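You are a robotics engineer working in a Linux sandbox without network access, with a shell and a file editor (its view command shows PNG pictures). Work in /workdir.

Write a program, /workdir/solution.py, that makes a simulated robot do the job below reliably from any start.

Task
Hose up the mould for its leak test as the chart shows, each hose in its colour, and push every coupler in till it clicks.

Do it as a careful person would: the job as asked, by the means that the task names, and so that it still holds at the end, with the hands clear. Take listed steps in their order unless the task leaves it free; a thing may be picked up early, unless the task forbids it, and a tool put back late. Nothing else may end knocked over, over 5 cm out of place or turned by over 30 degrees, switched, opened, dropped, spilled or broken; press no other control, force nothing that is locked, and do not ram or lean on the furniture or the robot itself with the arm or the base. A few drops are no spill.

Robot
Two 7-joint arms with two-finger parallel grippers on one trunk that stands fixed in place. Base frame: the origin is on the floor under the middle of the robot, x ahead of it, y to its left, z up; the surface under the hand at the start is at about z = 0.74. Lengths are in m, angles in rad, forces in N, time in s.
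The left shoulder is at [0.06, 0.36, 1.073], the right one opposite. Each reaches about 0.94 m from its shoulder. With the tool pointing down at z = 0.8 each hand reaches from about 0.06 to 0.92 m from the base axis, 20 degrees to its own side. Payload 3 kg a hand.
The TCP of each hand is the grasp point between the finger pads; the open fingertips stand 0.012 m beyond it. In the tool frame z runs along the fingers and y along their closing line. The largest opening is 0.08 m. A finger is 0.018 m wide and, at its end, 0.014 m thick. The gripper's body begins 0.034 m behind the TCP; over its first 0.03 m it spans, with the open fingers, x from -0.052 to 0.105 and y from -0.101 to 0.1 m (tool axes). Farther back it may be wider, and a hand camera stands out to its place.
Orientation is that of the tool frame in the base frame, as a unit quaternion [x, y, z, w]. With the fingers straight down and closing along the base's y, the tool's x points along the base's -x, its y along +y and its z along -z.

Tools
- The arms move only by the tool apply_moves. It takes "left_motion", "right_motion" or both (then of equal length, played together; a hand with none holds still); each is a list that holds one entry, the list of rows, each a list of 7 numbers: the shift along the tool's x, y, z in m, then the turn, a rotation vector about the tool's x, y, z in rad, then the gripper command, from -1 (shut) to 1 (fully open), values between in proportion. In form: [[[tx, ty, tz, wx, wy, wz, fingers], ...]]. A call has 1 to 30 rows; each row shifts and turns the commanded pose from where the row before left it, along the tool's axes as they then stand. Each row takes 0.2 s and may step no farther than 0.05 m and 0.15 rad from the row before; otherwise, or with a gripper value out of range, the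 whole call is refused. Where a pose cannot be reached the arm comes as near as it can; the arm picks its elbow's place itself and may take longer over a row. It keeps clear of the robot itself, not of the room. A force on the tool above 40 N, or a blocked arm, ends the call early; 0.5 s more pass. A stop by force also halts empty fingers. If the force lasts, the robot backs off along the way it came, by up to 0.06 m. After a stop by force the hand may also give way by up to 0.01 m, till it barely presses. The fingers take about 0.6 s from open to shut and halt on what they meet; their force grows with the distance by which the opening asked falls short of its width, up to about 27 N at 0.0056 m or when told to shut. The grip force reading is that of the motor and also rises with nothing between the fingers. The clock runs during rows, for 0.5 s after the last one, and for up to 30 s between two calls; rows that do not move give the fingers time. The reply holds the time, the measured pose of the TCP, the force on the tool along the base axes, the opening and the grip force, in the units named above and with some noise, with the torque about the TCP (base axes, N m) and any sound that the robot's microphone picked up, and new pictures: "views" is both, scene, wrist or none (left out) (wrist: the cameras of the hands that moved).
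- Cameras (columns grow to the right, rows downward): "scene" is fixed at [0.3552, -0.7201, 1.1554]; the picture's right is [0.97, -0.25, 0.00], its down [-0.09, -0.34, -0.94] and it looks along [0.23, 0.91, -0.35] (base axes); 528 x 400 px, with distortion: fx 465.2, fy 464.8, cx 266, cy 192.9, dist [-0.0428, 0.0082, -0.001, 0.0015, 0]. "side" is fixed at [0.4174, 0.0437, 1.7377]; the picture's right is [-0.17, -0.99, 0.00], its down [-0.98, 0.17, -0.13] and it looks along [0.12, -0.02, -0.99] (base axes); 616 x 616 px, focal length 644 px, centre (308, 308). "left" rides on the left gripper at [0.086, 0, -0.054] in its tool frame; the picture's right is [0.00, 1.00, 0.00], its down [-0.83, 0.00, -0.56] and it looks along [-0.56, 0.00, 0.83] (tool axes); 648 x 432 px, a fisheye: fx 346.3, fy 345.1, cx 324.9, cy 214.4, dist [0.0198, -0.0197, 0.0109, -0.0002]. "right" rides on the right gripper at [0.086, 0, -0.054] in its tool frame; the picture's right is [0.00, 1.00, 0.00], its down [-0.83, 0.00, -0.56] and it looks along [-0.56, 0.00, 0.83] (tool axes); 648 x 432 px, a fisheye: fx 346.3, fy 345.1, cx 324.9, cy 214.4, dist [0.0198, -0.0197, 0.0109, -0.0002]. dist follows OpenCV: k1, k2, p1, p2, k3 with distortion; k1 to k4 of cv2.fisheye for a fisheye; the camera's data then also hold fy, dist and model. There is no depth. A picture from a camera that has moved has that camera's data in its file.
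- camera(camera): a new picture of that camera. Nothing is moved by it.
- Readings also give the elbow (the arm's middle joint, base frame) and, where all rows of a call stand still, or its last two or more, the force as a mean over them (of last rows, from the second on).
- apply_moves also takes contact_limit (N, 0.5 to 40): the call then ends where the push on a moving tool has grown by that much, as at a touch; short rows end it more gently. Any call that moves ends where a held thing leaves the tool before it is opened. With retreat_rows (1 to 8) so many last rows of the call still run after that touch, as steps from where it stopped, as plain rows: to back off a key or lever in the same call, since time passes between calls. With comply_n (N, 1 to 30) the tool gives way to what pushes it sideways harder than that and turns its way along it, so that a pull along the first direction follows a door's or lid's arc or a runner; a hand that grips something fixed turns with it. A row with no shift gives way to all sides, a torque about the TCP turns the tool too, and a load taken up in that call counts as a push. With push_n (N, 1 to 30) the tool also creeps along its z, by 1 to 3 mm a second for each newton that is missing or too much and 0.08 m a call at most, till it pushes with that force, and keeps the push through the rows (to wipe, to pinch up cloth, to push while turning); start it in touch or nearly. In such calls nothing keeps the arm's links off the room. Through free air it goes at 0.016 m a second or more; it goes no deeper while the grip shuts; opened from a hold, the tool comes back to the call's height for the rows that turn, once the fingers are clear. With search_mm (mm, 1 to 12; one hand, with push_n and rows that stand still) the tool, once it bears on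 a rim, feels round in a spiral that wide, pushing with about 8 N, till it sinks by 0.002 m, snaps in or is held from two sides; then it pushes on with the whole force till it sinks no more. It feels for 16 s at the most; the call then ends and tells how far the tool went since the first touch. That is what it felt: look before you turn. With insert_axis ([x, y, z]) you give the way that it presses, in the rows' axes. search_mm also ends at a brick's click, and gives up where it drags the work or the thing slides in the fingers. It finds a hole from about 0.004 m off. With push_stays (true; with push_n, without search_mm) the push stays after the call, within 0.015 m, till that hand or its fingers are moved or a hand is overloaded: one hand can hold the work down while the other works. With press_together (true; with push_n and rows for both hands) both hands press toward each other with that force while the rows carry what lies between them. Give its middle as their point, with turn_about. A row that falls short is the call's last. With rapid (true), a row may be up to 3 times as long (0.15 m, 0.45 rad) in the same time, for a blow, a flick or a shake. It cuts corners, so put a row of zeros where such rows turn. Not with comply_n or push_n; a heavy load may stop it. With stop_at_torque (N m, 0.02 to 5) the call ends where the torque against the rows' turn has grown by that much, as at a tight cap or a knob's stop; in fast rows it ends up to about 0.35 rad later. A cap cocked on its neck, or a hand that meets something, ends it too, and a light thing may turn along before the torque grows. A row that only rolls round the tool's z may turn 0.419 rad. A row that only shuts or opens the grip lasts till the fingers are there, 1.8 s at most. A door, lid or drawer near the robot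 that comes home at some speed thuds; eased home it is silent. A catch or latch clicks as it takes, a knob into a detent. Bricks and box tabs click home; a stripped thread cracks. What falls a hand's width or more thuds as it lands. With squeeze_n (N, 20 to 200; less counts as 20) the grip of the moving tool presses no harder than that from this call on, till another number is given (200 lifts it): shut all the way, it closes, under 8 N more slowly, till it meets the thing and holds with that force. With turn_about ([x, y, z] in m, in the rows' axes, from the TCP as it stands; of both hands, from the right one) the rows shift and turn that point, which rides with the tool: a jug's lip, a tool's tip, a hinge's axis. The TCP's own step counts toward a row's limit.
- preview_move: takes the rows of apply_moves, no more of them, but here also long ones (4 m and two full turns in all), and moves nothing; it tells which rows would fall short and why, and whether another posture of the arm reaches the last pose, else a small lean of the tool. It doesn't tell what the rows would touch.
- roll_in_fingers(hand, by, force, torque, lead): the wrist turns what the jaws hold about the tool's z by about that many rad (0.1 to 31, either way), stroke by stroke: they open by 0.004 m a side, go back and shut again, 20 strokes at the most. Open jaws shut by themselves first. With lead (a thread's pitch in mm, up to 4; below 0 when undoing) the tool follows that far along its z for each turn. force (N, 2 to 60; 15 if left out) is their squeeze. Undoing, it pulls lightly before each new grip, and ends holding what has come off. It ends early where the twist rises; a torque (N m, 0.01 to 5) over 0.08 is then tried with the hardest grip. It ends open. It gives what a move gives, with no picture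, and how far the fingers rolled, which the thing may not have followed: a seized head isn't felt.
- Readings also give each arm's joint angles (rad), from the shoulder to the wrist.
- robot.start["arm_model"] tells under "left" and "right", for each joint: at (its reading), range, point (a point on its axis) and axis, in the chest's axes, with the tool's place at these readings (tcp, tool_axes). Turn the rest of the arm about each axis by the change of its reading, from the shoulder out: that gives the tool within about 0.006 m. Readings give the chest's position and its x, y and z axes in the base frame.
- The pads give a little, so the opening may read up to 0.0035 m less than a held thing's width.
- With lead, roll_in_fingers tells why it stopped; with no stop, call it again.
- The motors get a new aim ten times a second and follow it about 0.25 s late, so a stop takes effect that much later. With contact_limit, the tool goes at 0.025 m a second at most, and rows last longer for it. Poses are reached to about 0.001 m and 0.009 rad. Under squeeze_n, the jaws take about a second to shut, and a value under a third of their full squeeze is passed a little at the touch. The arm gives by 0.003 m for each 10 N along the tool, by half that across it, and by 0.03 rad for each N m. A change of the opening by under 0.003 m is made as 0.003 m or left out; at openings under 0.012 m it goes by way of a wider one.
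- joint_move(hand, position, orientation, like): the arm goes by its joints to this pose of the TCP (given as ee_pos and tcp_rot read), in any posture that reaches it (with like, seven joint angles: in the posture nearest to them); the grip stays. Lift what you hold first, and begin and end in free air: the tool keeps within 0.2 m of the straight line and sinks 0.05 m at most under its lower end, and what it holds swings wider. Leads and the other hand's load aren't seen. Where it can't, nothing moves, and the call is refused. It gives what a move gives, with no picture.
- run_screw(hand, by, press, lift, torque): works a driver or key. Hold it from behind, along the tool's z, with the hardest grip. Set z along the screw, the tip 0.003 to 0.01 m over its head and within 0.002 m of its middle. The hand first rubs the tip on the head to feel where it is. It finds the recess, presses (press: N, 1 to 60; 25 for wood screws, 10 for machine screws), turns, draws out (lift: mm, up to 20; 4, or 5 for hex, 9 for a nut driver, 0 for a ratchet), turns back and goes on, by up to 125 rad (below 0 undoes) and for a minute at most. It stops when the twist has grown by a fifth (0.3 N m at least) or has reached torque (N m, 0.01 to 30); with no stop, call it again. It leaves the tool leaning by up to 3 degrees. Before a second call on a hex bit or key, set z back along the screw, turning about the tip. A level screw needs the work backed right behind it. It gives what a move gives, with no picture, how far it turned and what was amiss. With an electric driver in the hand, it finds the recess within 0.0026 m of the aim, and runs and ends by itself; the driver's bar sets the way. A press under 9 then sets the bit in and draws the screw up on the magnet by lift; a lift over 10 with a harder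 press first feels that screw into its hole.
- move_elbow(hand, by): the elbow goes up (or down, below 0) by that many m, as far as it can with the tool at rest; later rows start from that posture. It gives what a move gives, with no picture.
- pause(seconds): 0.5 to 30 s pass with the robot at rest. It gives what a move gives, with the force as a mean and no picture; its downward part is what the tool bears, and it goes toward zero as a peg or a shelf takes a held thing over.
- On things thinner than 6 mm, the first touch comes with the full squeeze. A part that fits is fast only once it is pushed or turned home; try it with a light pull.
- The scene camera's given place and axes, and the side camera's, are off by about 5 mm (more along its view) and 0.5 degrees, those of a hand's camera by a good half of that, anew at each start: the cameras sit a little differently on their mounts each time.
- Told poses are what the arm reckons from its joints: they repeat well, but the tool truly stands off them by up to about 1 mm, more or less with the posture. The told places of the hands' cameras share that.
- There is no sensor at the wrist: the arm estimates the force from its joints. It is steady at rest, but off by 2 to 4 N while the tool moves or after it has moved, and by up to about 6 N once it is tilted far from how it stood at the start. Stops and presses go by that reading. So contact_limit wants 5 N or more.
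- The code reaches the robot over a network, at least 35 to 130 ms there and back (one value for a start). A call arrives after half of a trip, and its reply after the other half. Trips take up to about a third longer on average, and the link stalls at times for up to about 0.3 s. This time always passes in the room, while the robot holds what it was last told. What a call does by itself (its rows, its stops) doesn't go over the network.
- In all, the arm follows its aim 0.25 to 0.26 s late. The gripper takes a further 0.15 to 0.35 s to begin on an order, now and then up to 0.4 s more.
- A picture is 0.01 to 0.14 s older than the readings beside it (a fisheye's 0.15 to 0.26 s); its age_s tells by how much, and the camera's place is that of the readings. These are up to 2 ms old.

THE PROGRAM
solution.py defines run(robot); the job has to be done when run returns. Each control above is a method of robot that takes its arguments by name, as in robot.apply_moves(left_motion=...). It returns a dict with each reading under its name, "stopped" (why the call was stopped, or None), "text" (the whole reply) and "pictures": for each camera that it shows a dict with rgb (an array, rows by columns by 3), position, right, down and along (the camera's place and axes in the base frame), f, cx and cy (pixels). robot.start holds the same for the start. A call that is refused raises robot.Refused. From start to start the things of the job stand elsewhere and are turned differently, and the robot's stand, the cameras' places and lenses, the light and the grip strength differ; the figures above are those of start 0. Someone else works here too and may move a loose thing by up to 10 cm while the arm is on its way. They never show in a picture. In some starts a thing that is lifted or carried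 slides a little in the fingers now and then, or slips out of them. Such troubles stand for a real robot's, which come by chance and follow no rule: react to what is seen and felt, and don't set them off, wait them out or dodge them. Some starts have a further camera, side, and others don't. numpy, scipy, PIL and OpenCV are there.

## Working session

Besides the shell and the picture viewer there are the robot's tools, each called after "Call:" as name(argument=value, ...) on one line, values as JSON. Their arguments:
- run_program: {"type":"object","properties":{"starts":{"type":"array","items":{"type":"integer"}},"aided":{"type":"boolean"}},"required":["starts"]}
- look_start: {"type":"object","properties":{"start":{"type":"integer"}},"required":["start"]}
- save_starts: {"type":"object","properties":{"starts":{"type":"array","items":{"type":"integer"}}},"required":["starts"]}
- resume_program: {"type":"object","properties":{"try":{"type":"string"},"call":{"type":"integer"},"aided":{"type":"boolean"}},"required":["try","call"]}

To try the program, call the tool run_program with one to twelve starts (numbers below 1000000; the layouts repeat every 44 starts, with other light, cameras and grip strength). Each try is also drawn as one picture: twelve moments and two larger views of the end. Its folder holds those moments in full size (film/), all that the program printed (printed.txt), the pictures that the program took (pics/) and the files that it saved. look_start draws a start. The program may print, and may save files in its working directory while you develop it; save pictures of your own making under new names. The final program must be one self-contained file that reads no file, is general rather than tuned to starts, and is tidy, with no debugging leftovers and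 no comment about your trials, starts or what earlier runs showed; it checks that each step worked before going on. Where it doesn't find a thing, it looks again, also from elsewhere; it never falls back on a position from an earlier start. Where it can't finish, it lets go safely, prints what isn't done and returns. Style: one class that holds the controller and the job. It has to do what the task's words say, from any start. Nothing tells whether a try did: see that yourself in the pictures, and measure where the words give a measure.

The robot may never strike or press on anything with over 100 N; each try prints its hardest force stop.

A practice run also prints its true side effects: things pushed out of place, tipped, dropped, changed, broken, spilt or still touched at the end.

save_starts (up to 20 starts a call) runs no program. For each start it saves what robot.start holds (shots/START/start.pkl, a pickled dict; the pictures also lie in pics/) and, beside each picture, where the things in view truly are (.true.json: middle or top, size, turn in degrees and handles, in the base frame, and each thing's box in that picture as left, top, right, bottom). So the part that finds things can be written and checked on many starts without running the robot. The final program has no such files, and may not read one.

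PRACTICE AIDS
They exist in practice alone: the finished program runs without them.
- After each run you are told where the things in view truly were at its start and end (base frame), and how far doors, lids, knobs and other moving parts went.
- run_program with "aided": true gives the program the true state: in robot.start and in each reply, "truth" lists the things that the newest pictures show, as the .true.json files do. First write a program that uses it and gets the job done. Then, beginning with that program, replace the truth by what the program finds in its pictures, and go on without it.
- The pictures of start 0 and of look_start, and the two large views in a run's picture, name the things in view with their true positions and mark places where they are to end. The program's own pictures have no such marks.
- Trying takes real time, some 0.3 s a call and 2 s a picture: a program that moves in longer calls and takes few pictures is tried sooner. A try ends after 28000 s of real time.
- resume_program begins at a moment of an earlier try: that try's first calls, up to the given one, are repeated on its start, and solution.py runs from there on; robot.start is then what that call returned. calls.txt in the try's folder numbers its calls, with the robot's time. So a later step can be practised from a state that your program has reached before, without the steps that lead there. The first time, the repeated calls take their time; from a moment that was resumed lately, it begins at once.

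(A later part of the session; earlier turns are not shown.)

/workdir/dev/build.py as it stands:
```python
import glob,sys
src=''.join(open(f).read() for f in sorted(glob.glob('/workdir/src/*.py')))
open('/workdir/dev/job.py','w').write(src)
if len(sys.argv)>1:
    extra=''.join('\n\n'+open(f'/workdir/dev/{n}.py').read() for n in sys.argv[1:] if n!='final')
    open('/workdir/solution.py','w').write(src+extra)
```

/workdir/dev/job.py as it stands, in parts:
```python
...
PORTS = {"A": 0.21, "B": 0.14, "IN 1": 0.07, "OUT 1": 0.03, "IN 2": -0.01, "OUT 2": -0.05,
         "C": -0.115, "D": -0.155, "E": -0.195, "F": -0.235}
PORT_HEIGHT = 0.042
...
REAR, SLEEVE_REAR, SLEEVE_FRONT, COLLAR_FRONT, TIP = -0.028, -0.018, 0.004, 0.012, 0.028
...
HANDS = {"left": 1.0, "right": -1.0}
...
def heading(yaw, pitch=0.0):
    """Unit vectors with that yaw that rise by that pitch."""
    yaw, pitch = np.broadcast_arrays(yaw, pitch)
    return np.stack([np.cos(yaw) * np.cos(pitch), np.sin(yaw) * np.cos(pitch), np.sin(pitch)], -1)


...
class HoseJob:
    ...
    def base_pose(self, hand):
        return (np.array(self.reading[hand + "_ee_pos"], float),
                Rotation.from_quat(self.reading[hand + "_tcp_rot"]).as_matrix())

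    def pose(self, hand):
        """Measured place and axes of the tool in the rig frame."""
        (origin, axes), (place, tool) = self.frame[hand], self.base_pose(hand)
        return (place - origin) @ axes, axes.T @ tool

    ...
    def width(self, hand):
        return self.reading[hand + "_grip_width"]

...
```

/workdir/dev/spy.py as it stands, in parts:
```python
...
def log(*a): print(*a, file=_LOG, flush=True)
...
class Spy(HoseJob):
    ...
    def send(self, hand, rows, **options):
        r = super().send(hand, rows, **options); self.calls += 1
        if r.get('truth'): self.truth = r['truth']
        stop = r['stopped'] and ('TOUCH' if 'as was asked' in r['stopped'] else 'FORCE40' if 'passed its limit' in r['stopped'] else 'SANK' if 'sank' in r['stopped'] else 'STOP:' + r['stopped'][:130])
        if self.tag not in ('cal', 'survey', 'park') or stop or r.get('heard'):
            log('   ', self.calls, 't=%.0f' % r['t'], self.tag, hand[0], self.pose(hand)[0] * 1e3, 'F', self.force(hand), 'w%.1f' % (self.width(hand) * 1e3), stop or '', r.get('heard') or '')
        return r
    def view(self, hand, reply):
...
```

View /workdir/runs/013_start5/film.png

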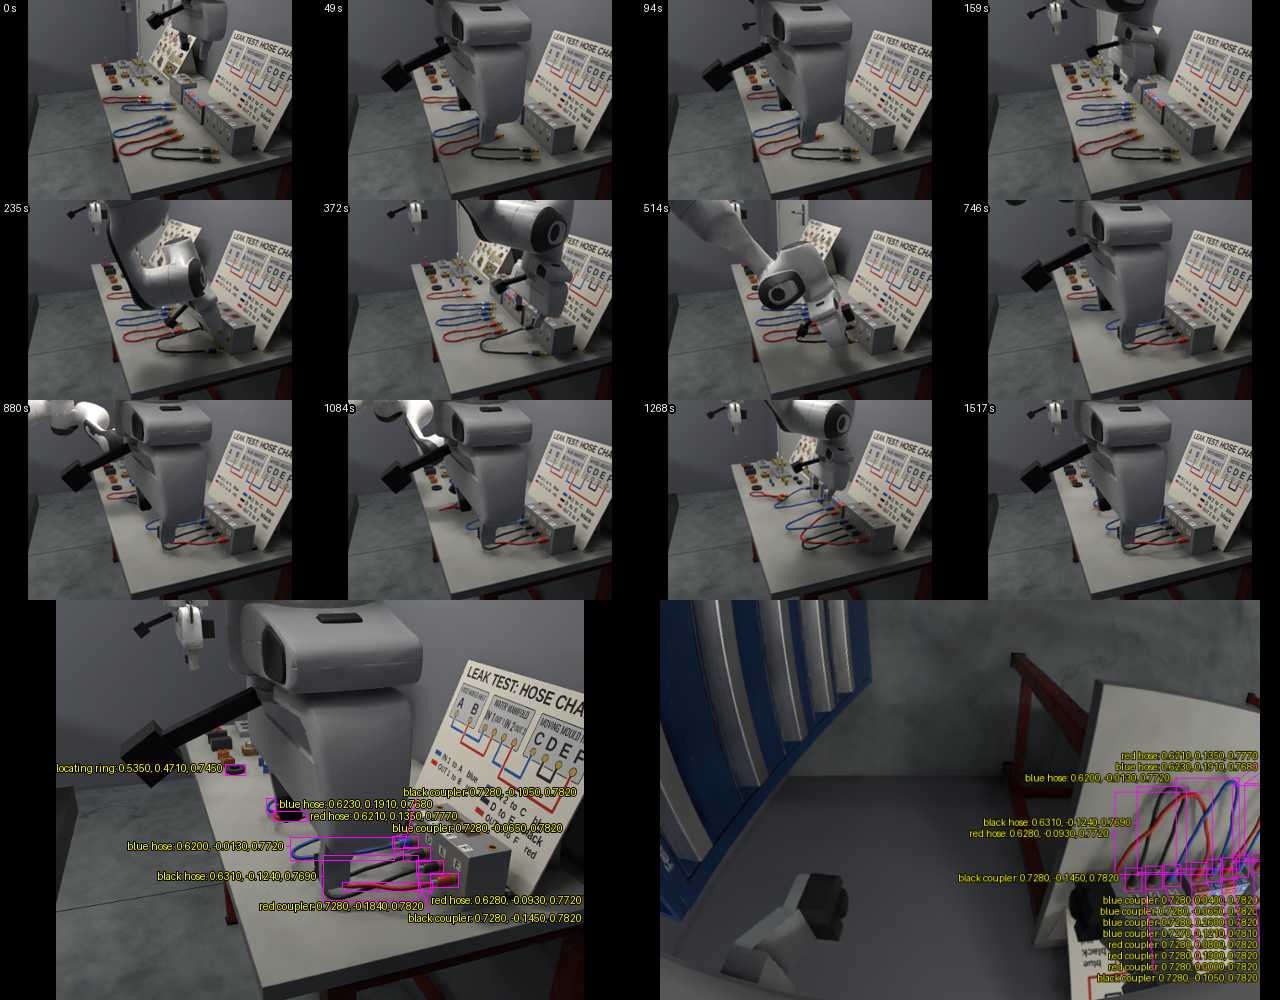

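```bash
cd /workdir && awk '/^ACT 3 /,/^SURVEY 5 /' runs/013_start0/log.txt | cut -c1-200; awk '/^ACT 8 /,/^SURVEY 9 /' runs/013_start0/log.txt | cut -c1-200; echo; awk '/^ACT 14 /,/^SURVEY 15 /' runs/013_start5/log.txt | cut -c1-200;  awk '/^ACT 19 /,/^SURVEY 20 /' runs/013_start5/log.txt | cut -c1-200
```

```text
ACT 3 plug cost 0.00 r bla(-133,-183,8 y14 p0 s0.88) b9 at[-141.7 -184.7   15.5] yaw14 tilt20 open30 slant0 D -0.225 0.15
    68 t=169 take r [-167.  -191.    86.7] F [ 1.3 -0.6 -0.2] w30.4  
  there True [0.7 0.2 0. ] 0.55
    69 t=173 take r [-141.8 -184.3   15.6] F [ 0.7 -0.   0.1] w30.4  
    70 t=174 take r [-141.7 -184.3   15.7] F [1.1 0.1 0.3] w14.8  
    71 t=178 swing r [ -75.1 -164.9   75.6] F [-0.1  0.5  1.3] w14.8  
    72 t=180 insert r [ -44.4 -155.3   49.8] F [ 1.2 -0.2 -0.2] w14.8  
    73 t=182 insert r [ -32.8 -154.5   49.4] F [1.  2.2 0.2] w14.8 TOUCH 
    74 t=186 push_home r [ -20.5 -154.1   49.4] F [-1.6 -0.9  1.1] w14.8 SANK snap
    75 t=187 let_go r [ -20.6 -154.2   49.4] F [-0.2 -0.8  0.2] w25.8  
    76 t=188 let_go r [ -41.5 -152.6  115.8] F [ 0.7 -0.6 -0.4] w25.8  
SURVEY 4 call 87 t=211 11 red(11,-222,9 y169 p-4 s0.62)~NONE | bla(-28,-214,8 y-11 p3 s0.77)~bla@D(-11,-155,42 y0 p0 s0.61)m0.37 | red(-91,-97,8 y-1 p-0 s0.90)~red(-87,-61,8 y-3 p-0 s0.89)m0.65 | blu(
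  plan cost 0.11 r bla(-28,-214,8 y-11 p3 s0.77) b9 at[ -37.1 -212.    15.5] yaw-11 tilt23 open30 slant0 
ACT 4 plug cost 0.11 r bla(-28,-214,8 y-11 p3 s0.77) b9 at[ -37.1 -212.    15.5] yaw-11 tilt23 open30 slant0 E
    88 t=220 take r [ -66.3 -205.9   83.8] F [ 1.3  0.4 -0.3] w30.0  
  there True [-0.5  1.4 -0. ] 0.51
    89 t=224 take r [ -36.8 -211.1   15.8] F [0.5 0.7 1. ] w30.0  
    90 t=225 take r [ -36.9 -211.5   15.7] F [1.5 0.6 0.7] w14.6  
    91 t=226 plug r [ -58.2 -207.2   66. ] F [ 1.4 -1.1 -0.8] w14.6  
    92 t=229 insert r [ -43.1 -194.4   49.6] F [ 1.3 -0.  -0.2] w14.6  
    93 t=230 insert r [ -36.1 -195.    48.8] F [ 0.4  0.7 -0.9] w14.6 TOUCH 
    94 t=235 push_home r [ -24.7 -194.3   51.6] F [-1.   0.6 -1.3] w14.6 SANK 
  FAILED push_home
  FAILED insert
    95 t=236 plug r [ -44.7 -194.9   51.9] F [ 1.8 -0.3 -0.6] w14.6  
    96 t=237 put_down r [ -58.8 -213.8   74.9] F [ 1.  -0.  -0.2] w14.6  
    97 t=240 put_down r [ -58.9 -213.8   16.3] F [ 0.3 -0.3  0.9] w14.6  
    98 t=241 let_go r [ -59.  -213.8   16.2] F [ 0.3 -0.  -0.3] w25.6  
    99 t=242 let_go r [ -83.7 -214.5   82.1] F [ 0.8  0.1 -1. ] w25.6  
SURVEY 5 call 110 t=265 11 red(12,-236,9 y165 p-6 s0.64)~NONE | bla(-28,-225,8 y-16 p2 s0.77)~bla@D(-11,-155,42 y0 p0 s0.64)m0.36 | red(-91,-97,8 y0 p0 s0.91)~red(-87,-61,8 y-3 p0 s0.90)m0.62 | blu(-1
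ACT 8 plug cost 0.24 r bla(-44,-252,8 y-32 p3 s0.72) b12 at[ -54.1 -246.    15.5] yaw-24 tilt23 open30 slant0 E
    180 t=439 take r [ -81.2 -234.    84.8] F [ 0.8  0.2 -0.2] w30.0  
  there True [-0.2  0.   0. ] 0.56
    181 t=443 take r [ -54.1 -244.6   16.2] F [-0.7  1.1  1.2] w30.0  
    182 t=444 take r [ -54.6 -245.6   16. ] F [-0.2  0.3  0.8] w14.6  
    183 t=446 plug r [ -73.8 -238.1   66.3] F [ 1.9 -0.  -1.7] w14.6  
    184 t=449 insert r [ -46.8 -194.3   50. ] F [ 0.8 -0.9 -1.1] w14.6  
    185 t=450 insert r [ -35.8 -194.1   51.2] F [-0.1 -0.1  1.7] w14.6 TOUCH 
    186 t=454 push_home r [ -24.  -194.2   51.4] F [ 0.2  0.7 -0.4] w14.6 SANK snap
    187 t=455 let_go r [ -24.  -194.2   51.4] F [0.  0.1 0.2] w25.6  
    188 t=456 let_go r [ -44.8 -195.1  117.7] F [ 0.1 -0.8 -0.9] w25.6  
SURVEY 9 call 199 t=479 10 E=D[-12 -12 s0.57 0.60 m0.32] | red(-91,-97,8 y0 p-0 s0.91)~red(-87,-61,8 y-3 p-0 s0.91)m0.67 | blu(-123,-7,8 y-22 p-0 s0.88)~blu(-107,32,8 y-23 p1 s0.88)m0.61 | blu(-57,119

ACT 14 plug cost 0.00 l blu(-47,123,8 y-17 p2 s0.78) b9 at[-56.  125.5  15.5] yaw-17 tilt22 open30 slant0 A 0.11 0.15
    299 t=771 take l [-83.2 133.3  85.2] F [-0.6  1.3 -0.4] w29.7  
  there True [ 0.4 -0.3 -0. ] 0.55
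    300 t=775 take l [-56.4 125.3  15.5] F [0.1 1.6 0.7] w29.7  
    301 t=776 take l [-56.3 125.5  15.5] F [0.5 1.9 0.9] w14.9  
    302 t=780 swing l [-74.5 169.5  75.7] F [-1.   0.7 -1. ] w14.9  
    303 t=783 insert l [-42.9 209.4  50.6] F [1.5 0.4 0.3] w14.9  
    304 t=784 insert l [-34.5 209.4  50.3] F [-2.3  3.4  3. ] w14.9 TOUCH 
    305 t=788 push_home l [-24.7 209.9  50.8] F [-1.7 -0.5  0.9] w14.9 SANK 
  FAILED push_home
  FAILED insert
    306 t=789 plug l [-44.5 209.8  50.6] F [ 1.3  1.3 -1.1] w14.9  
    307 t=791 put_down l [-89.7 169.7  74.7] F [ 1.1  2.3 -0.3] w14.9  
    308 t=794 put_down l [-89.8 169.6  16.1] F [1.  0.9 1.5] w14.9  
    309 t=795 let_go l [-89.8 169.7  16.1] F [0.7 0.9 0.8] w25.9  
    310 t=796 let_go l [-114.1  170.2   81.5] F [ 0.1  1.3 -1.1] w25.9  
SURVEY 15 call 321 t=820 10 F=OUT 2[-12 -11 s0.73 0.72 m0.54] | E=D[-13 -11 s0.54 0.60 m0.17] | C=IN 2[-10 -11 s0.71 0.67 m0.48] | blu(-78,106,8 y-8 p0 s0.80)~blu(-80,170,8 y0 p-0 s0.82)m0.57 | red(-9
ACT 19 plug cost 0.09 l red(-98,225,8 y-17 p0 s0.82) b12 at[-109.3  228.4   15.5] yaw-17 tilt21 open25 slant0 OUT 1 0.14 0.33
    408 t=1044 take l [-134.9  235.8   86. ] F [1.6 1.3 0.2] w24.6  
  there True [-0.1  0.5 -0. ] 0.57
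    409 t=1048 take l [-109.5  227.6   15.6] F [0.8 1.  0.1] w24.6  
    410 t=1049 take l [-109.6  227.9   15.5] F [ 0.9  1.4 -0.1] w14.9  
    411 t=1055 swing l [-18.3  79.4 329.6] F [-0.1  1.6 -1. ] w14.9  
    412 t=1059 swing l [-74.2  79.   74.9] F [0.  1.5 1.1] w14.9  
    413 t=1062 insert l [-46.6  29.4  49.1] F [-0.7  1.2  0.1] w14.9  
    414 t=1063 insert l [-34.2  29.9  49.1] F [ 2.9  2.4 -1.3] w14.9 TOUCH 
    415 t=1081 push_home l [-27.7  29.9  48.9] F [-6.7  2.3 -0.1] w14.6  
  FAILED push_home
  FAILED insert
    416 t=1082 plug l [-44.8  31.3  48.6] F [ 1.9  1.4 -1.5] w14.6  
    417 t=1084 put_down l [-89.7  80.1  75.3] F [1.6 1.  0.6] w14.6  
    418 t=1087 put_down l [-89.5  79.3  23.6] F [0.8 2.7 4.4] w14.6 TOUCH 
    419 t=1088 let_go l [-89.8  79.2  24.7] F [0.4 4.4 3.1] w25.1  
    420 t=1090 let_go l [-114.9   79.8   87.6] F [-0.5  1.6 -0.5] w25.7  
SURVEY 20 call 431 t=1114 10 F=OUT 2[-11 -11 s0.69 0.73 m0.55] | E=D[-13 -13 s0.51 0.59 m0.17] | C=IN 2[-10 -12 s0.68 0.65 m0.53] | IN 1=A[-11 -10 s0.66 0.67 m0.44] | red(-72,114,9 y7 p-7 s0.70)~red(-
```

```bash
cd /workdir && ls runs/013_start0 && head -c 1500 runs/013_start0/calls.txt; grep -n "search" runs/013_start0/calls.txt | cut -c1-600 | head -5
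```

```text
calls.txt
film
film.png
log.txt
pics
printed.txt
solution.py
views.pkl
1 1.8 s apply_moves
2 3.4 s apply_moves
3 6.5 s apply_moves
4 8.0 s apply_moves
5 9.8 s apply_moves
6 11.9 s apply_moves
7 13.7 s apply_moves
8 15.4 s apply_moves
9 17.4 s apply_moves
10 19.4 s apply_moves
11 23.0 s apply_moves
12 25.5 s apply_moves
13 27.3 s apply_moves
14 29.4 s apply_moves
15 31.2 s apply_moves
16 32.9 s apply_moves
17 34.9 s apply_moves
18 36.9 s apply_moves
19 39.8 s apply_moves
20 42.3 s apply_moves
21 44.1 s apply_moves
22 45.8 s apply_moves
23 47.8 s apply_moves
24 51.3 s apply_moves
25 53.4 s apply_moves
26 55.2 s apply_moves
27 57.0 s apply_moves
28 58.8 s apply_moves
29 61.5 s apply_moves
30 71.2 s apply_moves
31 75.6 s apply_moves
32 76.7 s apply_moves
33 81.5 s apply_moves
34 82.6 s apply_moves
35 85.5 s apply_moves
36 86.5 s apply_moves
37 87.8 s apply_moves
38 90.8 s apply_moves
39 93.3 s apply_moves
40 95.1 s apply_moves
41 96.8 s apply_moves
42 98.8 s apply_moves
43 101.7 s apply_moves
44 103.9 s apply_moves
45 105.6 s apply_moves
46 107.4 s apply_moves
47 109.2 s apply_moves
48 112.7 s apply_moves
49 120.2 s apply_moves
50 124.6 s apply_moves
51 125.6 s apply_moves
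52 130.3 s apply_moves
53 131.4 s apply_moves
54 134.3 s apply_moves
55 135.5 s apply_moves
56 136.8 s apply_moves
57 140.3 s apply_moves
58 142.1 s apply_moves
59 144.1 s apply_moves
60 145.8 s apply_moves
61 147.6 s apply_moves
62 150.6 s apply_moves
63 153.5 s apply_moves
64 155.3 s apply_moves
65 157.1 s apply_moves
66 158.8 s apply_moves
67 161.6 s apply_moves
68 168.9 s appl
```

```bash
cd /workdir && python3 - <<'E'
s=open('dev/spy.py').read()
s=s.replace("""        r = super().send(hand, rows, **options); self.calls += 1
""","""        probe = 'truth' in self.robot.start and self.tag in ('insert', 'push_home', 'take') and options.get('views', 'none') == 'none'
        if probe: options['views'] = 'both'
        r = super().send(hand, rows, **options); self.calls += 1
""")
s=s.replace("""r.get('heard') or '')
        return r""","""r.get('heard') or '', self.probe(hand, r) if probe else '')
        if self.tag == 'push_home' and 'snap' not in (r.get('heard') or ''): log('      ', r['stopped'], '|', r['text'][-260:].replace('\\n', ' '))
        return r
    def probe(self, hand, r):
        o = np.round(self.frame[hand][0] / [.01, .05, .01]) * [.01, .05, .01]; o[0] = .64 + .05 * round((o[0] - .64) / .05); o[2] = .74
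        p, tool = self.base_pose(hand); C = [t for t in r.get('truth') or [] if 'coupler' in t['name'] and np.linalg.norm(t['centre'] - p) < .03]
        if not C: return 'TRUE none'
        t = min(C, key=lambda t: np.linalg.norm(t['centre'] - p)); u = heading(np.radians(t['yaw'] + 90), np.radians(90 - t['tilt'])); u = u * np.sign(u[0])
        tip = t['centre'] + TIP * u - o; name = min(PORTS, key=lambda n: abs(PORTS[n] - tip[1]))
        return 'TRUE tip%s yaw%.1f pit%.1f inhand%s' % ((tip - [0, PORTS[name], PORT_HEIGHT]) * 1e3, np.degrees(np.arctan2(u[1], u[0])), np.degrees(np.arcsin(u[2])), (t['centre'] - p) @ tool * 1e3)""")
open('dev/spy.py','w').write(s)
E
python3 dev/build.py spy; python3 - <<'E'
import json,glob
f=sorted(glob.glob('/workdir/shots/0/pics/*side.true.json'))[0]
print([t for t in json.load(open(f))['things'] if 'coupler' in t['name']][0])
E
```

```text
{'name': 'blue coupler', 'centre': [0.582, 0.033, 0.748], 'size': [0.016, 0.016, 0.056], 'yaw': -112.0, 'tilt': 90, 'foot_top_z': [0.74, 0.756], 'box': [286, 265, 300, 301]}
```

Call:
run_program(starts=[0,5,2], aided=true)

```text
start 0: the program ran to its end; ended at 1015 s after 402 calls; force stops 1, the hardest at 40 N; side effects: none; picture: runs/014_start0/film.png
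truly, at the start (base frame, m): blue hose middle [0.473, 0.055, 0.744]; blue coupler middle [0.582, 0.033, 0.748], turned -112.0 degrees; blue coupler middle [0.566, -0.006, 0.748], turned -112.0 degrees; blue hose middle [0.524, 0.149, 0.744]; blue coupler middle [0.635, 0.161, 0.748], turned -94.0 degrees; blue coupler middle [0.632, 0.119, 0.748], turned -94.0 degrees; red hose middle [0.491, 0.279, 0.744]; red coupler middle [0.599, 0.254, 0.748], turned -114.0 degrees; red coupler middle [0.582, 0.216, 0.748], turned -114.0 degrees; red hose middle [0.528, -0.144, 0.744]; red coupler middle [0.629, -0.098, 0.748], turned -76.0 degrees; red coupler middle [0.639, -0.139, 0.748], turned -76.0 degrees; black hose middle [0.467, -0.225, 0.744]; black coupler middle [0.558, -0.182, 0.748], turned -77.0 degrees; black coupler middle [0.567, -0.223, 0.748], turned -77.0 degrees; guide bush middle [0.62, 0.38, 0.753], turned -90.0 degrees
truly, at the end (base frame, m): blue hose middle [0.571, -0.063, 0.771]; blue coupler middle [0.678, -0.01, 0.782], turned -89.0 degrees; blue coupler middle [0.678, -0.115, 0.782], turned -90.0 degrees; blue hose middle [0.573, 0.141, 0.767]; blue coupler middle [0.678, 0.21, 0.782], turned -89.0 degrees; blue coupler middle [0.678, 0.071, 0.782], turned -91.0 degrees; red hose middle [0.571, 0.085, 0.771]; red coupler middle [0.678, 0.14, 0.782], turned -90.0 degrees; red coupler middle [0.678, 0.03, 0.782], turned -90.0 degrees; red hose middle [0.579, -0.143, 0.771]; red coupler middle [0.678, -0.05, 0.782], turned -89.0 degrees; red coupler middle [0.678, -0.234, 0.782], turned -91.0 degrees; black hose middle [0.581, -0.175, 0.767]; black coupler middle [0.677, -0.155, 0.782], turned -90.0 degrees; black coupler middle [0.678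, -0.195, 0.782], turned -90.0 degrees; copper insert middle [0.475, 0.47, 0.75], turned -78.0 degrees

start 5: the program ran to its end; ended at 2196 s after 856 calls; force stops 0; side effects: none; picture: runs/014_start5/film.png
truly, at the start (base frame, m): blue hose middle [0.519, 0.023, 0.744]; blue coupler middle [0.62, 0.069, 0.748], turned -76.0 degrees; blue coupler middle [0.63, 0.029, 0.748], turned -76.0 degrees; blue hose middle [0.581, 0.183, 0.744]; blue coupler middle [0.692, 0.173, 0.748], turned -106.0 degrees; blue coupler middle [0.68, 0.132, 0.748], turned -106.0 degrees; red hose middle [0.512, 0.286, 0.744]; red coupler middle [0.622, 0.27, 0.748], turned -109.0 degrees; red coupler middle [0.608, 0.23, 0.748], turned -109.0 degrees; red hose middle [0.516, -0.074, 0.744]; red coupler middle [0.619, -0.033, 0.748], turned -79.0 degrees; red coupler middle [0.627, -0.075, 0.748], turned -79.0 degrees; black hose middle [0.592, -0.149, 0.744]; black coupler middle [0.69, -0.17, 0.748], turned -114.0 degrees; black coupler middle [0.673, -0.208, 0.748], turned -114.0 degrees; hose chart middle [0.912, -0.022, 0.883], turned -95.0 degrees
truly, at the end (base frame, m): blue hose middle [0.601, -0.039, 0.763]; blue coupler middle [0.666, 0.066, 0.749], turned -49.0 degrees; blue coupler middle [0.728, -0.065, 0.782], turned -90.0 degrees; blue hose middle [0.623, 0.191, 0.77]; blue coupler middle [0.728, 0.26, 0.782], turned -90.0 degrees; blue coupler middle [0.728, 0.121, 0.782], turned -91.0 degrees; red hose middle [0.538, 0.33, 0.744]; red coupler middle [0.648, 0.36, 0.748], turned -89.0 degrees; red coupler middle [0.643, 0.276, 0.748], turned -106.0 degrees; red hose middle [0.502, -0.001, 0.744]; red coupler middle [0.588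, -0.031, 0.748], turned -118.0 degrees; red coupler middle [0.613, -0.056, 0.748], turned -108.0 degrees; black hose middle [0.631, -0.124, 0.773]; black coupler middle [0.728, -0.105, 0.782], turned -90.0 degrees; black coupler middle [0.728, -0.145, 0.782], turned -90.0 degrees; locating ring middle [0.525, 0.43, 0.745], turned -90.0 degrees

start 2: the program ran to its end; ended at 2135 s after 810 calls; force stops 0; side effects: none; picture: runs/014_start2/film.png
truly, at the start (base frame, m): blue hose middle [0.601, -0.068, 0.748]; blue coupler middle [0.711, -0.055, 0.748], turned -92.0 degrees; blue coupler middle [0.71, -0.078, 0.748], turned -85.0 degrees; blue hose middle [0.564, -0.011, 0.746]; blue coupler middle [0.637, 0.071, 0.748], turned -51.0 degrees; blue coupler middle [0.65, 0.055, 0.748], turned -43.0 degrees; red hose middle [0.691, 0.195, 0.744]; red coupler middle [0.783, 0.257, 0.748], turned -67.0 degrees; red coupler middle [0.8, 0.218, 0.748], turned -67.0 degrees; red hose middle [0.601, -0.179, 0.744]; red coupler middle [0.699, -0.128, 0.748], turned -73.0 degrees; red coupler middle [0.711, -0.169, 0.748], turned -73.0 degrees; black hose middle [0.554, -0.287, 0.744]; black coupler middle [0.64, -0.236, 0.748], turned -72.0 degrees; black coupler middle [0.653, -0.276, 0.748], turned -72.0 degrees; locating ring middle [0.575, 0.33, 0.745], turned -90.0 degrees
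truly, at the end (base frame, m): blue hose middle [0.672, -0.111, 0.764]; blue coupler middle [0.778, -0.06, 0.782], turned -91.0 degrees; blue coupler middle [0.778, -0.165, 0.782], turned -91.0 degrees; blue hose middle [0.638, -0.012, 0.751]; blue coupler middle [0.642, 0.094, 0.75], turned -173.0 degrees; blue coupler middle [0.665, 0.093, 0.748], turned 156.0 degrees; red hose middle [0.676, 0.188, 0.744]; red coupler middle [0.769, 0.248, 0.748], turned -68.0 degrees; red coupler middle [0.785, 0.212, 0.748], turned -66.0 degrees; red hose middle [0.585, 0.264, 0.745]; red coupler middle [0.695, 0.256, 0.748], turned -106.0 degrees; red coupler middle [0.685, 0.215, 0.755], turned -105.0 degrees; black hose middle [0.681, -0.224, 0.774]; black coupler middle [0.778, -0.205, 0.782], turned -90.0 degrees; black coupler middle [0.778, -0.245, 0.782], turned -90.0 degrees; copper insert middle [0.575, 0.42, 0.75], turned -78.0 degrees
```

```bash
cd /workdir && cat > dev/ins.py <<'E'
import sys,re,glob
for d in sorted(glob.glob('/workdir/runs/'+sys.argv[1])):
    L=open(d+'/log.txt').read().split('\n');act=''
    for i,l in enumerate(L):
        if l.startswith('ACT'): act=l
        if ' push_home ' in l and l.startswith('   '):
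            m=re.search(r'(\w) (\w+)\S*\(.*y(-?\d+) p(-?\d+).*b(\d+) at.*yaw(-?\d+) tilt(\d+) open\d+ slant-?\d+ ?(\w*(?: \d\b)?)',act)
            f=lambda s:re.sub(r' +',' ',re.search(r'tip(\[.*?\]) yaw(\S+) pit(\S+)',s).expand(r'\1 y\2 p\3')) if 'tip[' in s else '-'
            x=lambda s:re.sub(r' +',' ',re.search(r'\[(.*?)\]',s).group(1))
            ok='snap' in l
            if len(sys.argv)>2 and ok: continue
            print(d[-2:],l.split()[0],m.group(1),m.group(8),'p%s b%s skew%d'%(m.group(4),m.group(5),int(m.group(6))-int(m.group(3))),'|',f(L[i-2]),'| x',x(L[i-1]).split()[0],'|',x(l),f(l),'OK' if ok else 'FAIL '+('sank' if 'SANK' in l else ''))
E
python3 dev/ins.py '014_*' | cut -c1-150; grep -A1 "push_home.*SANK  TRUE" runs/014_start0/log.txt | head -3 | cut -c1-700
```

```text
t0 74 r D p0 b9 skew0 | [-6. -1. 1.] y0.0 p0.0 | x -28.6 |  -20.9 -153.6 50.5 [16. 0. 0.] y0.0 p0.0 OK
t0 94 r E p2 b9 skew16 | [-8. -1.5 -0. ] y-1.0 p2.0 | x -35.8 |  -24.4 -194. 51.1 [11. -0.5 2.5] y-1.0 p3.0 FAIL sank
t0 117 r E p2 b9 skew8 | [-8. -1. 1.] y0.0 p2.0 | x -32.2 |  -24.1 -193.9 51.3 [12. 0. 2.] y0.0 p2.0 FAIL sank
t0 140 r E p2 b9 skew24 | [-6. -1.5 1.5] y-1.0 p3.0 | x -36.7 |  -25.1 -193.8 51.6 [11. -0.5 2.5] y-1.0 p3.0 FAIL sank
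t0 163 r E p2 b9 skew8 | [-8. -1. 1.] y-2.0 p2.0 | x -33. |  -19.6 -194.2 51.4 [16. 0. 0.5] y0.0 p1.0 OK
t0 183 r F p-0 b9 skew0 | [-7. -1. 0.] y0.0 p0.0 | x -30.5 |  -23.1 -233. 51.  [12. 0.5 2. ] y-1.0 p2.0 FAIL sank
t0 225 r F p0 b9 skew0 | [-8. -2. 2.] y0.0 p0.0 | x -36.3 |  -17.8 -234. 50.8 [16. 0. 0.] y0.0 p0.0 OK
t0 245 r OUT 2 p0 b9 skew-8 | [-6. -0.5 -1. ] y-1.0 p0.0 | x -31.3 | -21.4 -48.7 50.2 [16. 0. 0.5] y0.0 p1.0 OK
t0 265 r C 0 p1 b9 skew0 | [-8. 0. 0.5] y0.0 p1.0 | x -28.6 |  -18.7 -114.5 49.8 [16. 0. 0.] y0.0 p0.0 OK
t0 285 l IN 2 p0 b9 skew-8 | [-9. 2. -0.5] y0.0 p1.0 | x -33.5 | -18.5 -10.1 50.4 [16. 0.5 1.5] y1.0 p1.0 OK
t0 305 l A 0 p2 b9 skew0 | [-9. 0. 1.] y0.0 p2.0 | x -29.2 | -16.9 209.9 49.6 [16. 0. 0.] y0.0 p0.0 OK
t0 325 l IN 1 p3 b12 skew8 | [-7.1 0. 0.5] y-2.0 p3.0 | x -38.7 | -27.8 70.1 52.2 [10.9 -0.5 3. ] y-1.0 p4.0 FAIL sank
t0 348 l IN 1 p1 b9 skew16 | [-8. -0.5 1.5] y-1.0 p1.0 | x -30.3 | -17.7 70.4 51.6 [16. 0. 0.5] y0.0 p1.0 OK
t0 369 l OUT 1 p0 b9 skew0 | [-7. 0. -1.] y0.0 p0.0 | x -32.4 | -19.2 30.2 49.7 [16. 0. 0.] y0.0 p0.0 OK
t0 389 l B p-7 b9 skew-8 | [-7. 0.5 2.5] y1.0 p3.0 | x -31.3 | -21.2 140.5 48.4 [16. 0. 0.5] y0.0 p1.0 OK
t2 72 r D p0 b9 skew0 | [-8. 0.5 0. ] y1.0 p0.0 | x -30.2 |  -19.8 -153.8 49.2 [16. 0. 0.] y0.0 p0.0 OK
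t2 92 r E p0 b12 skew0 | [-8. -0.5 2. ] y1.0 p2.0 | x -31.8 |  -26.7 -193.7 50.8 [11. 0. 2.] y0.0 p2.0 FAIL 
t2 115 r E p2 b9 skew8 | [-8. -1.5 1. ] y-1.0 p2.0 | x -33.8 |  -18.9 -193.9 50.7 [16. 0. 2.] y0.0 p2.0 OK
t2 364 r C 0 p0 b9 skew0 | [-7. -2. 0.] y0.0 p0.0 | x -30. |  -24.3 -112.6 49.  [11. 0. 0.5] y-2.0 p1.0 FAIL sank
t2 387 r C 0 p0 b9 skew0 | [-8. -1. 0.] y0.0 p0.0 | x -29.5 |  -18.9 -113.8 49.9 [16. 0. 0.] y0.0 p0.0 OK
t2 407 r IN 2 p1 b9 skew0 | [-7. -1. 0.5] y0.0 p1.0 | x -29.9 | -23.8 -8.7 50.7 [12. 0.5 2. ] y1.0 p2.0 FAIL 
t2 430 r IN 2 p0 b9 skew-8 | [-7. -0.5 1. ] y1.0 p2.0 | x -32.3 | -20.5 -8.6 49.6 [16. 0. 0.5] y0.0 p1.0 OK
t5 93 r D p3 b9 skew0 | [-8. 0. 2.5] y0.0 p3.0 | x -28.3 |  -18.1 -154.3 49.9 [16. 0.5 0.5] y-1.0 p1.0 OK
t5 113 r E p3 b12 skew8 | [-8.1 -1. 1.5] y-2.0 p3.0 | x -38.4 |  -28.1 -194.5 52.4 [9.9 0. 4. ] y-2.0 p4.0 FAIL sank
t5 136 r E p2 b9 skew16 | [-7. 0. 1.5] y0.0 p3.0 | x -34.8 |  -19.8 -195.2 51.  [16. 0. 2.] y0.0 p2.0 OK
t5 156 r F p1 b9 skew0 | [-7. 0.5 -0.5] y1.0 p1.0 | x -32.5 |  -20.2 -235.7 48.7 [16. 0. 0.] y0.0 p0.0 OK
t5 176 r OUT 2 p2 b6 skew-8 | [-8. 0.5 -1. ] y1.0 p2.0 | x -31.8 | -20.3 -50.3 51.5 [11. 0.5 2.5] y1.0 p3.0 FAIL sank
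t5 368 r C 0 p0 b9 skew0 | [-7. -1. 1.] y0.0 p0.0 | x -32.2 |  -20.2 -113.8 49.2 [16. 0.5 0.5] y-1.0 p1.0 OK
t5 388 l IN 2 p-0 b9 skew0 | [-8. 0.5 0.5] y1.0 p3.0 | x -36.4 | -24.5 -10.6 49.9 [12. 0.5 2.5] y1.0 p3.0 FAIL sank
t5 421 l IN 2 p-3 b9 skew-8 | [-7. 1. 0.5] y0.0 p3.0 | x -36.4 | -24.6 -10.7 51.7 [12. 0.5 2.5] y1.0 p3.0 FAIL sank
t5 454 l IN 2 p-1 b9 skew-8 | [-9. 1. -1.5] y0.0 p3.0 | x -35.9 | -24.5 -10.8 49.8 [12. 0.5 2.5] y1.0 p3.0 FAIL sank
t5 477 l IN 2 p-1 b9 skew-9 | [-9.1 3. 1. ] y2.0 p4.0 | x -35.3 | -26.2 -10.8 52.7 [8.9 1. 4.4] y2.0 p5.0 FAIL sank
t5 500 l IN 2 p1 b9 skew-8 | [-8. -0. 2.5] y0.0 p3.0 | x -34.2 | -24.5 -10.7 52.9 [11. 0.5 2.5] y1.0 p3.0 FAIL sank
t5 523 l IN 2 p0 b9 skew-8 | [-8. 1.5 0.5] y1.0 p3.0 | x -36.3 | -26.5 -10.6 52.6 [8.9 0.5 4.4] y1.0 p5.0 FAIL sank
t5 600 r C 0 p0 b12 skew0 | [-6. 0. -1.] y0.0 p0.0 | x -38.9 |  -23.7 -114.2 51.2 [16. 0. 0.] y0.0 p0.0 OK
t5 674 r C 0 p1 b12 skew0 | [-8. 1. 0.5] y0.0 p1.0 | x -37. |  -23.1 -114.4 50.7 [16. 0. 0.5] y0.0 p1.0 OK
t5 750 l A 0 p2 b9 skew0 | [-9. 1. 1.] y0.0 p2.0 | x -34.5 | -23.1 209.5 51.1 [12. 0. 2.] y0.0 p2.0 FAIL sank
t5 783 l A 0 p-0 b9 skew0 | [-8. 0. 1.] y0.0 p0.0 | x -31.8 | -20.4 209.6 50.1 [16. 0. 0.] y0.0 p0.0 OK
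t5 803 l IN 1 p0 b9 skew8 | [-5. 0.5 -1. ] y-1.0 p0.0 | x -35. | -23.3 69.8 50.7 [16. -0. 0.5] y0.0 p1.0 OK
    94 t=236 push_home r [ -24.4 -194.    51.1] F [-0.5  0.6 -2.3] w14.6 SANK  TRUE tip[11.  -0.5  2.5] yaw-1.0 pit3.0 inhand[-3.1 -1.6 11.2]
       stopped in row 5 (right hand): it sank and bears again, or is held from two sides; the commanded pose is now the measured one | uch: [0.0114, 0.0009, 0.0023] chest position: [0.0002, -0.0001, 1.073] chest axes: [[1.0, 0.0, 0.0], [0.0, 1.0, 0.0], [0.0, 0.0, 1.0]] stopped in row 5 (right hand): it sank and bears again, or is held from two sides; the commanded pose is now the measured one
--
```

```bash
cd /workdir && awk '/^ACT .* IN 2$/{print; n=7} n>0&&/TRUE/{print; n--}' runs/014_start5/log.txt | cut -c1-175 | head -21; python3 - <<'E'
import re,glob
import numpy as np
out=[]
for d in sorted(glob.glob('/workdir/runs/014_*')):
    L=open(d+'/log.txt').read().split('\n')
    for i,l in enumerate(L):
        if l.startswith('ACT') and 'drag' not in l:
            m=re.search(r'(\w+)\((-?\d+),(-?\d+),(-?\d+) y(-?\d+) p(-?\d+)',l)
            t=[re.search(r'pit(\S+)',x).group(1) for x in L[i:i+5] if ' take ' in x and 'pit' in x]
            if t: out.append('x%s z%s p%s:%s'%(m.group(2),m.group(4),m.group(6),'/'.join(str(abs(int(float(a)))) for a in t)))
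print(' | '.join(out))
E
```

```text
ACT 21 plug cost 0.00 l blu(-90,33,8 y48 p-0 s0.83) b9 at[-95.9  26.7  15.5] yaw48 tilt20 open30 slant0 IN 2
    383 t=999 take l [-96.3  26.7  15.3] F [ 0.6  2.4 -0.1] w30.0   TRUE tip[-70.9 -17.6 -31.5] yaw47.0 pit3.0 inhand[-5.2 -1.   8.3]
    384 t=1000 take l [-96.2  26.8  15.2] F [ 0.7  2.5 -0.1] w14.6   TRUE tip[-72.7 -15.9 -32.5] yaw49.0 pit3.0 inhand[-4.8  0.5  9.2]
    386 t=1006 insert l [-44.2 -10.9  48.1] F [-1.1  1.1  1.4] w14.6   TRUE tip[-8.   0.5  0.5] yaw1.0 pit3.0 inhand[-4.7  0.4  9.1]
    387 t=1008 insert l [-36.4 -11.   47.6] F [-1.8  2.9  1.3] w14.6 TOUCH  TRUE tip[-0.   0.5  0.5] yaw1.0 pit3.0 inhand[-5.   0.4  8.7]
    388 t=1013 push_home l [-24.5 -10.6  49.9] F [-3.1  2.2  0.4] w14.6 SANK  TRUE tip[12.   0.5  2.5] yaw1.0 pit3.0 inhand[-5.3  0.   8.9]
ACT 23 plug cost 0.13 l blu(-59,8,10 y38 p-3 s0.77) b9 at[-65.6   2.5  17.6] yaw30 tilt17 open30 slant0 IN 2
    416 t=1087 take l [-65.8   2.5  18.2] F [0.4 1.2 1.6] w30.5   TRUE tip[-37.1  -5.9 -30.1] yaw38.0 pit6.0 inhand[-4.4  0.4 10.8]
    417 t=1089 take l [-65.8   2.6  18.3] F [0.4 1.2 1.8] w14.6   TRUE tip[-35.1  -8.7 -30.1] yaw31.0 pit6.0 inhand[-4.3  0.3 10.9]
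    419 t=1093 insert l [-43.8  -9.7  50. ] F [ 0.8  2.1 -1. ] w14.6   TRUE tip[-7.   1.   0.5] yaw0.0 pit3.0 inhand[-4.7  0.2 11.1]
    420 t=1095 insert l [-36.4  -9.8  50.2] F [ 2.5  1.1 -1.5] w14.6 TOUCH  TRUE tip[-0.   1.5  0.5] yaw1.0 pit3.0 inhand[-4.2  0.3 11.1]
    421 t=1099 push_home l [-24.6 -10.7  51.7] F [-1.2  2.5 -1.6] w14.6 SANK  TRUE tip[12.   0.5  2.5] yaw1.0 pit3.0 inhand[-4.6  0.1 10.7]
ACT 25 plug cost 0.13 l blu(-55,15,9 y36 p-1 s0.81) b9 at[-62.3   9.8  16.6] yaw28 tilt19 open30 slant0 IN 2
    449 t=1170 take l [-62.6   9.5  15.2] F [ 0.1  0.6 -0.1] w30.0   TRUE tip[-32.4   0.4 -31. ] yaw36.0 pit4.0 inhand[-5.7  0.3  8.3]
    450 t=1171 take l [-62.6   9.6  15.1] F [ 0.6  0.7 -0.7] w14.9   TRUE tip[-31.3  -2.9 -31. ] yaw28.0 pit4.0 inhand[-4.8  0.7  7.9]
    452 t=1176 insert l [-44.6  -9.8  45.7] F [ 0.6  1.2 -0.5] w14.9   TRUE tip[-9.   1.  -1.5] yaw0.0 pit3.0 inhand[-4.3  0.3  8.5]
    453 t=1177 insert l [-35.9 -10.2  45.1] F [ 1.1  1.4 -0.7] w14.6 TOUCH  TRUE tip[-0.  -0.  -1.5] yaw0.0 pit3.0 inhand[-4.8 -0.3  8. ]
    454 t=1183 push_home l [-24.5 -10.8  49.8] F [-3.5  1.1 -0.8] w14.6 SANK  TRUE tip[12.   0.5  2.5] yaw1.0 pit3.0 inhand[-5.1  0.1  8.9]
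ACT 26 plug cost 0.34 l blu(-49,5,10 y34 p-1 s0.77) b9 at[-56.3   0.4  17.2] yaw25 tilt19 open30 slant0 IN 2
    472 t=1228 take l [-56.3   1.6  17.6] F [0.  1.2 1.2] w29.7   TRUE tip[-25.6  -9.8 -30.6] yaw33.0 pit5.0 inhand[-4.2 -0.2 10.3]
    473 t=1229 take l [-56.4   1.6  17.7] F [0.1 1.  1.5] w14.6   TRUE tip[-25.1 -12.3 -30.6] yaw27.0 pit5.0 inhand[-3.4  0.2 10.2]
x-108 z8 p0:0/0 | x-51 z8 p2:0/0 | x-133 z8 p0:0/0 | x-28 z8 p2:1/1 | x-28 z8 p2:0/0 | x-29 z8 p2:0/1 | x-39 z8 p2:0/0 | x-90 z8 p-0:0/0 | x-77 z8 p0:0/0 | x-96 z8 p0:0/0 | x-81 z8 p0:0/0 | x-126 z8 p1:0/0 | x-82 z8 p0:1/1 | x-54 z8 p2:0/0 | x-42 z8 p3:0/0 | x-44 z8 p1:0/0 | x-91 z8 p0:0/0 | x-57 z9 p-7:11/10 | x-150 z8 p0:0/0 | x-27 z8 p0:2/2 | x-28 z8 p2:1/0 | x-90 z8 p1:0/0 | x-167 z15 p3:5/5 | x-122 z9 p0:0/0 | x-129 z8 p1:0/0 | x-112 z8 p0:0/0 | x-119 z8 p1:0/0 | x-110 z8 p0:0/0 | x-112 z8 p1:0/0 | x-115 z8 p0:0/0 | x-80 z8 p0:0/0 | x-84 z8 p1:0/0 | x-57 z8 p0:2/2 | x-91 z10 p-1:4 | x-89 z8 p-3:4 | x-88 z8 p-3:4 | x-89 z9 p-3:4 | x-88 z8 p-2:4 | x-83 z8 p-3:4 | x-83 z8 p-1:4 | x-74 z8 p-0:0/0 | x-117 z8 p0:0/0 | x-109 z8 p1:0/0 | x-113 z8 p1:0/0 | x-50 z8 p3:0/0 | x-28 z8 p3:0/0 | x-35 z8 p2:0/0 | x-91 z9 p1:0/0 | x-78 z9 p2:0/0 | x-13 z42 p0:1/1 | x-91 z8 p-5:6/6 | x-91 z8 p0:0/0 | x-90 z8 p-0:3/3 | x-59 z10 p-3:6/6 | x-55 z9 p-1:4/4 | x-49 z10 p-1:5/5 | x-47 z9 p1:3/3 | x-49 z10 p0:3/3 | x-10 z42 p0:1/1 | x-91 z9 p0:0/0 | x-10 z42 p0:0/0 | x-90 z9 p1:0/0 | x-47 z8 p2:0/0 | x-82 z8 p-0:0/0 | x-71 z8 p0:0/0
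```

```bash
cd /workdir && cat > dev/x1.py <<'E'
def run(robot):
    job = Spy(robot); hand = min(HANDS, key=lambda h: job.width(h))
    job.frame = dict.fromkeys(HANDS, (np.array([OX, OY, .74]), np.eye(3))); job.opening[hand] = 0; job.tag = 'push_home'
    for dp, dy in STEPS:
        place, tool = job.pose(hand); spin = tool.T @ np.radians([0, -dp, dy])
        pivot = (np.array([0.005, place[1], PORT_HEIGHT]) - place) @ tool
        r = job.send(hand, [[0, 0, 0, *(spin / 3)]] * 3 + [[0.] * 6] * 3, push_n=23, insert_axis=(X @ tool).tolist(), turn_about=pivot.tolist())
        if 'snap' in job.heard: break
    print(open('log.txt').read())
OX, OY = .74, .05
STEPS = [(0, 0), (2, 0), (2, 0), (2, 0), (-8, 0), (2, 2), (0, -4)]
E
sed -i "s/if self.tag == 'push_home' and 'snap' not in/if False and 'snap' not in/" dev/spy.py; python3 dev/build.py spy x1
```

```text
(no output)
```

Call:
resume_program(try="014_start5", call=113, aided=true)

```text
start 5: the program ran to its end; ended at 300 s after 2 calls; force stops 0; side effects: lt black b is still touched; picture: runs/015_start5/film.png
truly, at the start (base frame, m): blue hose middle [0.519, 0.023, 0.744]; blue coupler middle [0.62, 0.069, 0.748], turned -76.0 degrees; blue coupler middle [0.63, 0.029, 0.748], turned -76.0 degrees; blue hose middle [0.581, 0.183, 0.744]; blue coupler middle [0.692, 0.173, 0.748], turned -106.0 degrees; blue coupler middle [0.68, 0.132, 0.748], turned -106.0 degrees; red hose middle [0.512, 0.286, 0.744]; red coupler middle [0.622, 0.27, 0.748], turned -109.0 degrees; red coupler middle [0.608, 0.23, 0.748], turned -109.0 degrees; red hose middle [0.516, -0.074, 0.744]; red coupler middle [0.619, -0.033, 0.748], turned -79.0 degrees; red coupler middle [0.627, -0.075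, 0.748], turned -79.0 degrees; black hose middle [0.592, -0.149, 0.744]; black coupler middle [0.69, -0.17, 0.748], turned -114.0 degrees; black coupler middle [0.673, -0.208, 0.748], turned -114.0 degrees; hose chart middle [0.912, -0.022, 0.883], turned -95.0 degrees
truly, at the end (base frame, m): blue hose middle [0.541, 0.079, 0.744]; blue coupler middle [0.653, 0.097, 0.748], turned -91.0 degrees; blue coupler middle [0.648, 0.055, 0.748], turned -90.0 degrees; blue hose middle [0.581, 0.183, 0.744]; blue coupler middle [0.692, 0.173, 0.748], turned -106.0 degrees; blue coupler middle [0.68, 0.132, 0.748], turned -106.0 degrees; red hose middle [0.538, 0.33, 0.744]; red coupler middle [0.648, 0.36, 0.748], turned -89.0 degrees; red coupler middle [0.643, 0.276, 0.748], turned -106.0 degrees; red hose middle [0.542, -0.021, 0.744]; red coupler middle [0.653, 0.002, 0.748], turned -89.0 degrees; red coupler middle [0.649, -0.046, 0.748], turned -90.0 degrees; black hose middle [0.631, -0.123, 0.774]; black coupler middle [0.728, -0.105, 0.782], turned -90.0 degrees; black coupler middle [0.728, -0.145, 0.782], turned -91.0 degrees; hose chart middle [0.912, -0.022, 0.883], turned -95.0 degrees
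    1 t=298 push_home r [ -28.8 -194.3   52.5] F [-20.1  -2.7   3.2] w14.6   TRUE tip[11.  -0.5  2.5] yaw-1.0 pit3.0 inhand[-8.2 -0.6 12.8]
    2 t=300 push_home r [ -24.  -194.4   51.2] F [-21.6  -1.2   1.8] w14.6  snap TRUE tip[16.  -0.5  0.5] yaw-1.0 pit1.0 inhand[-8.1 -0.5 12.8]
```

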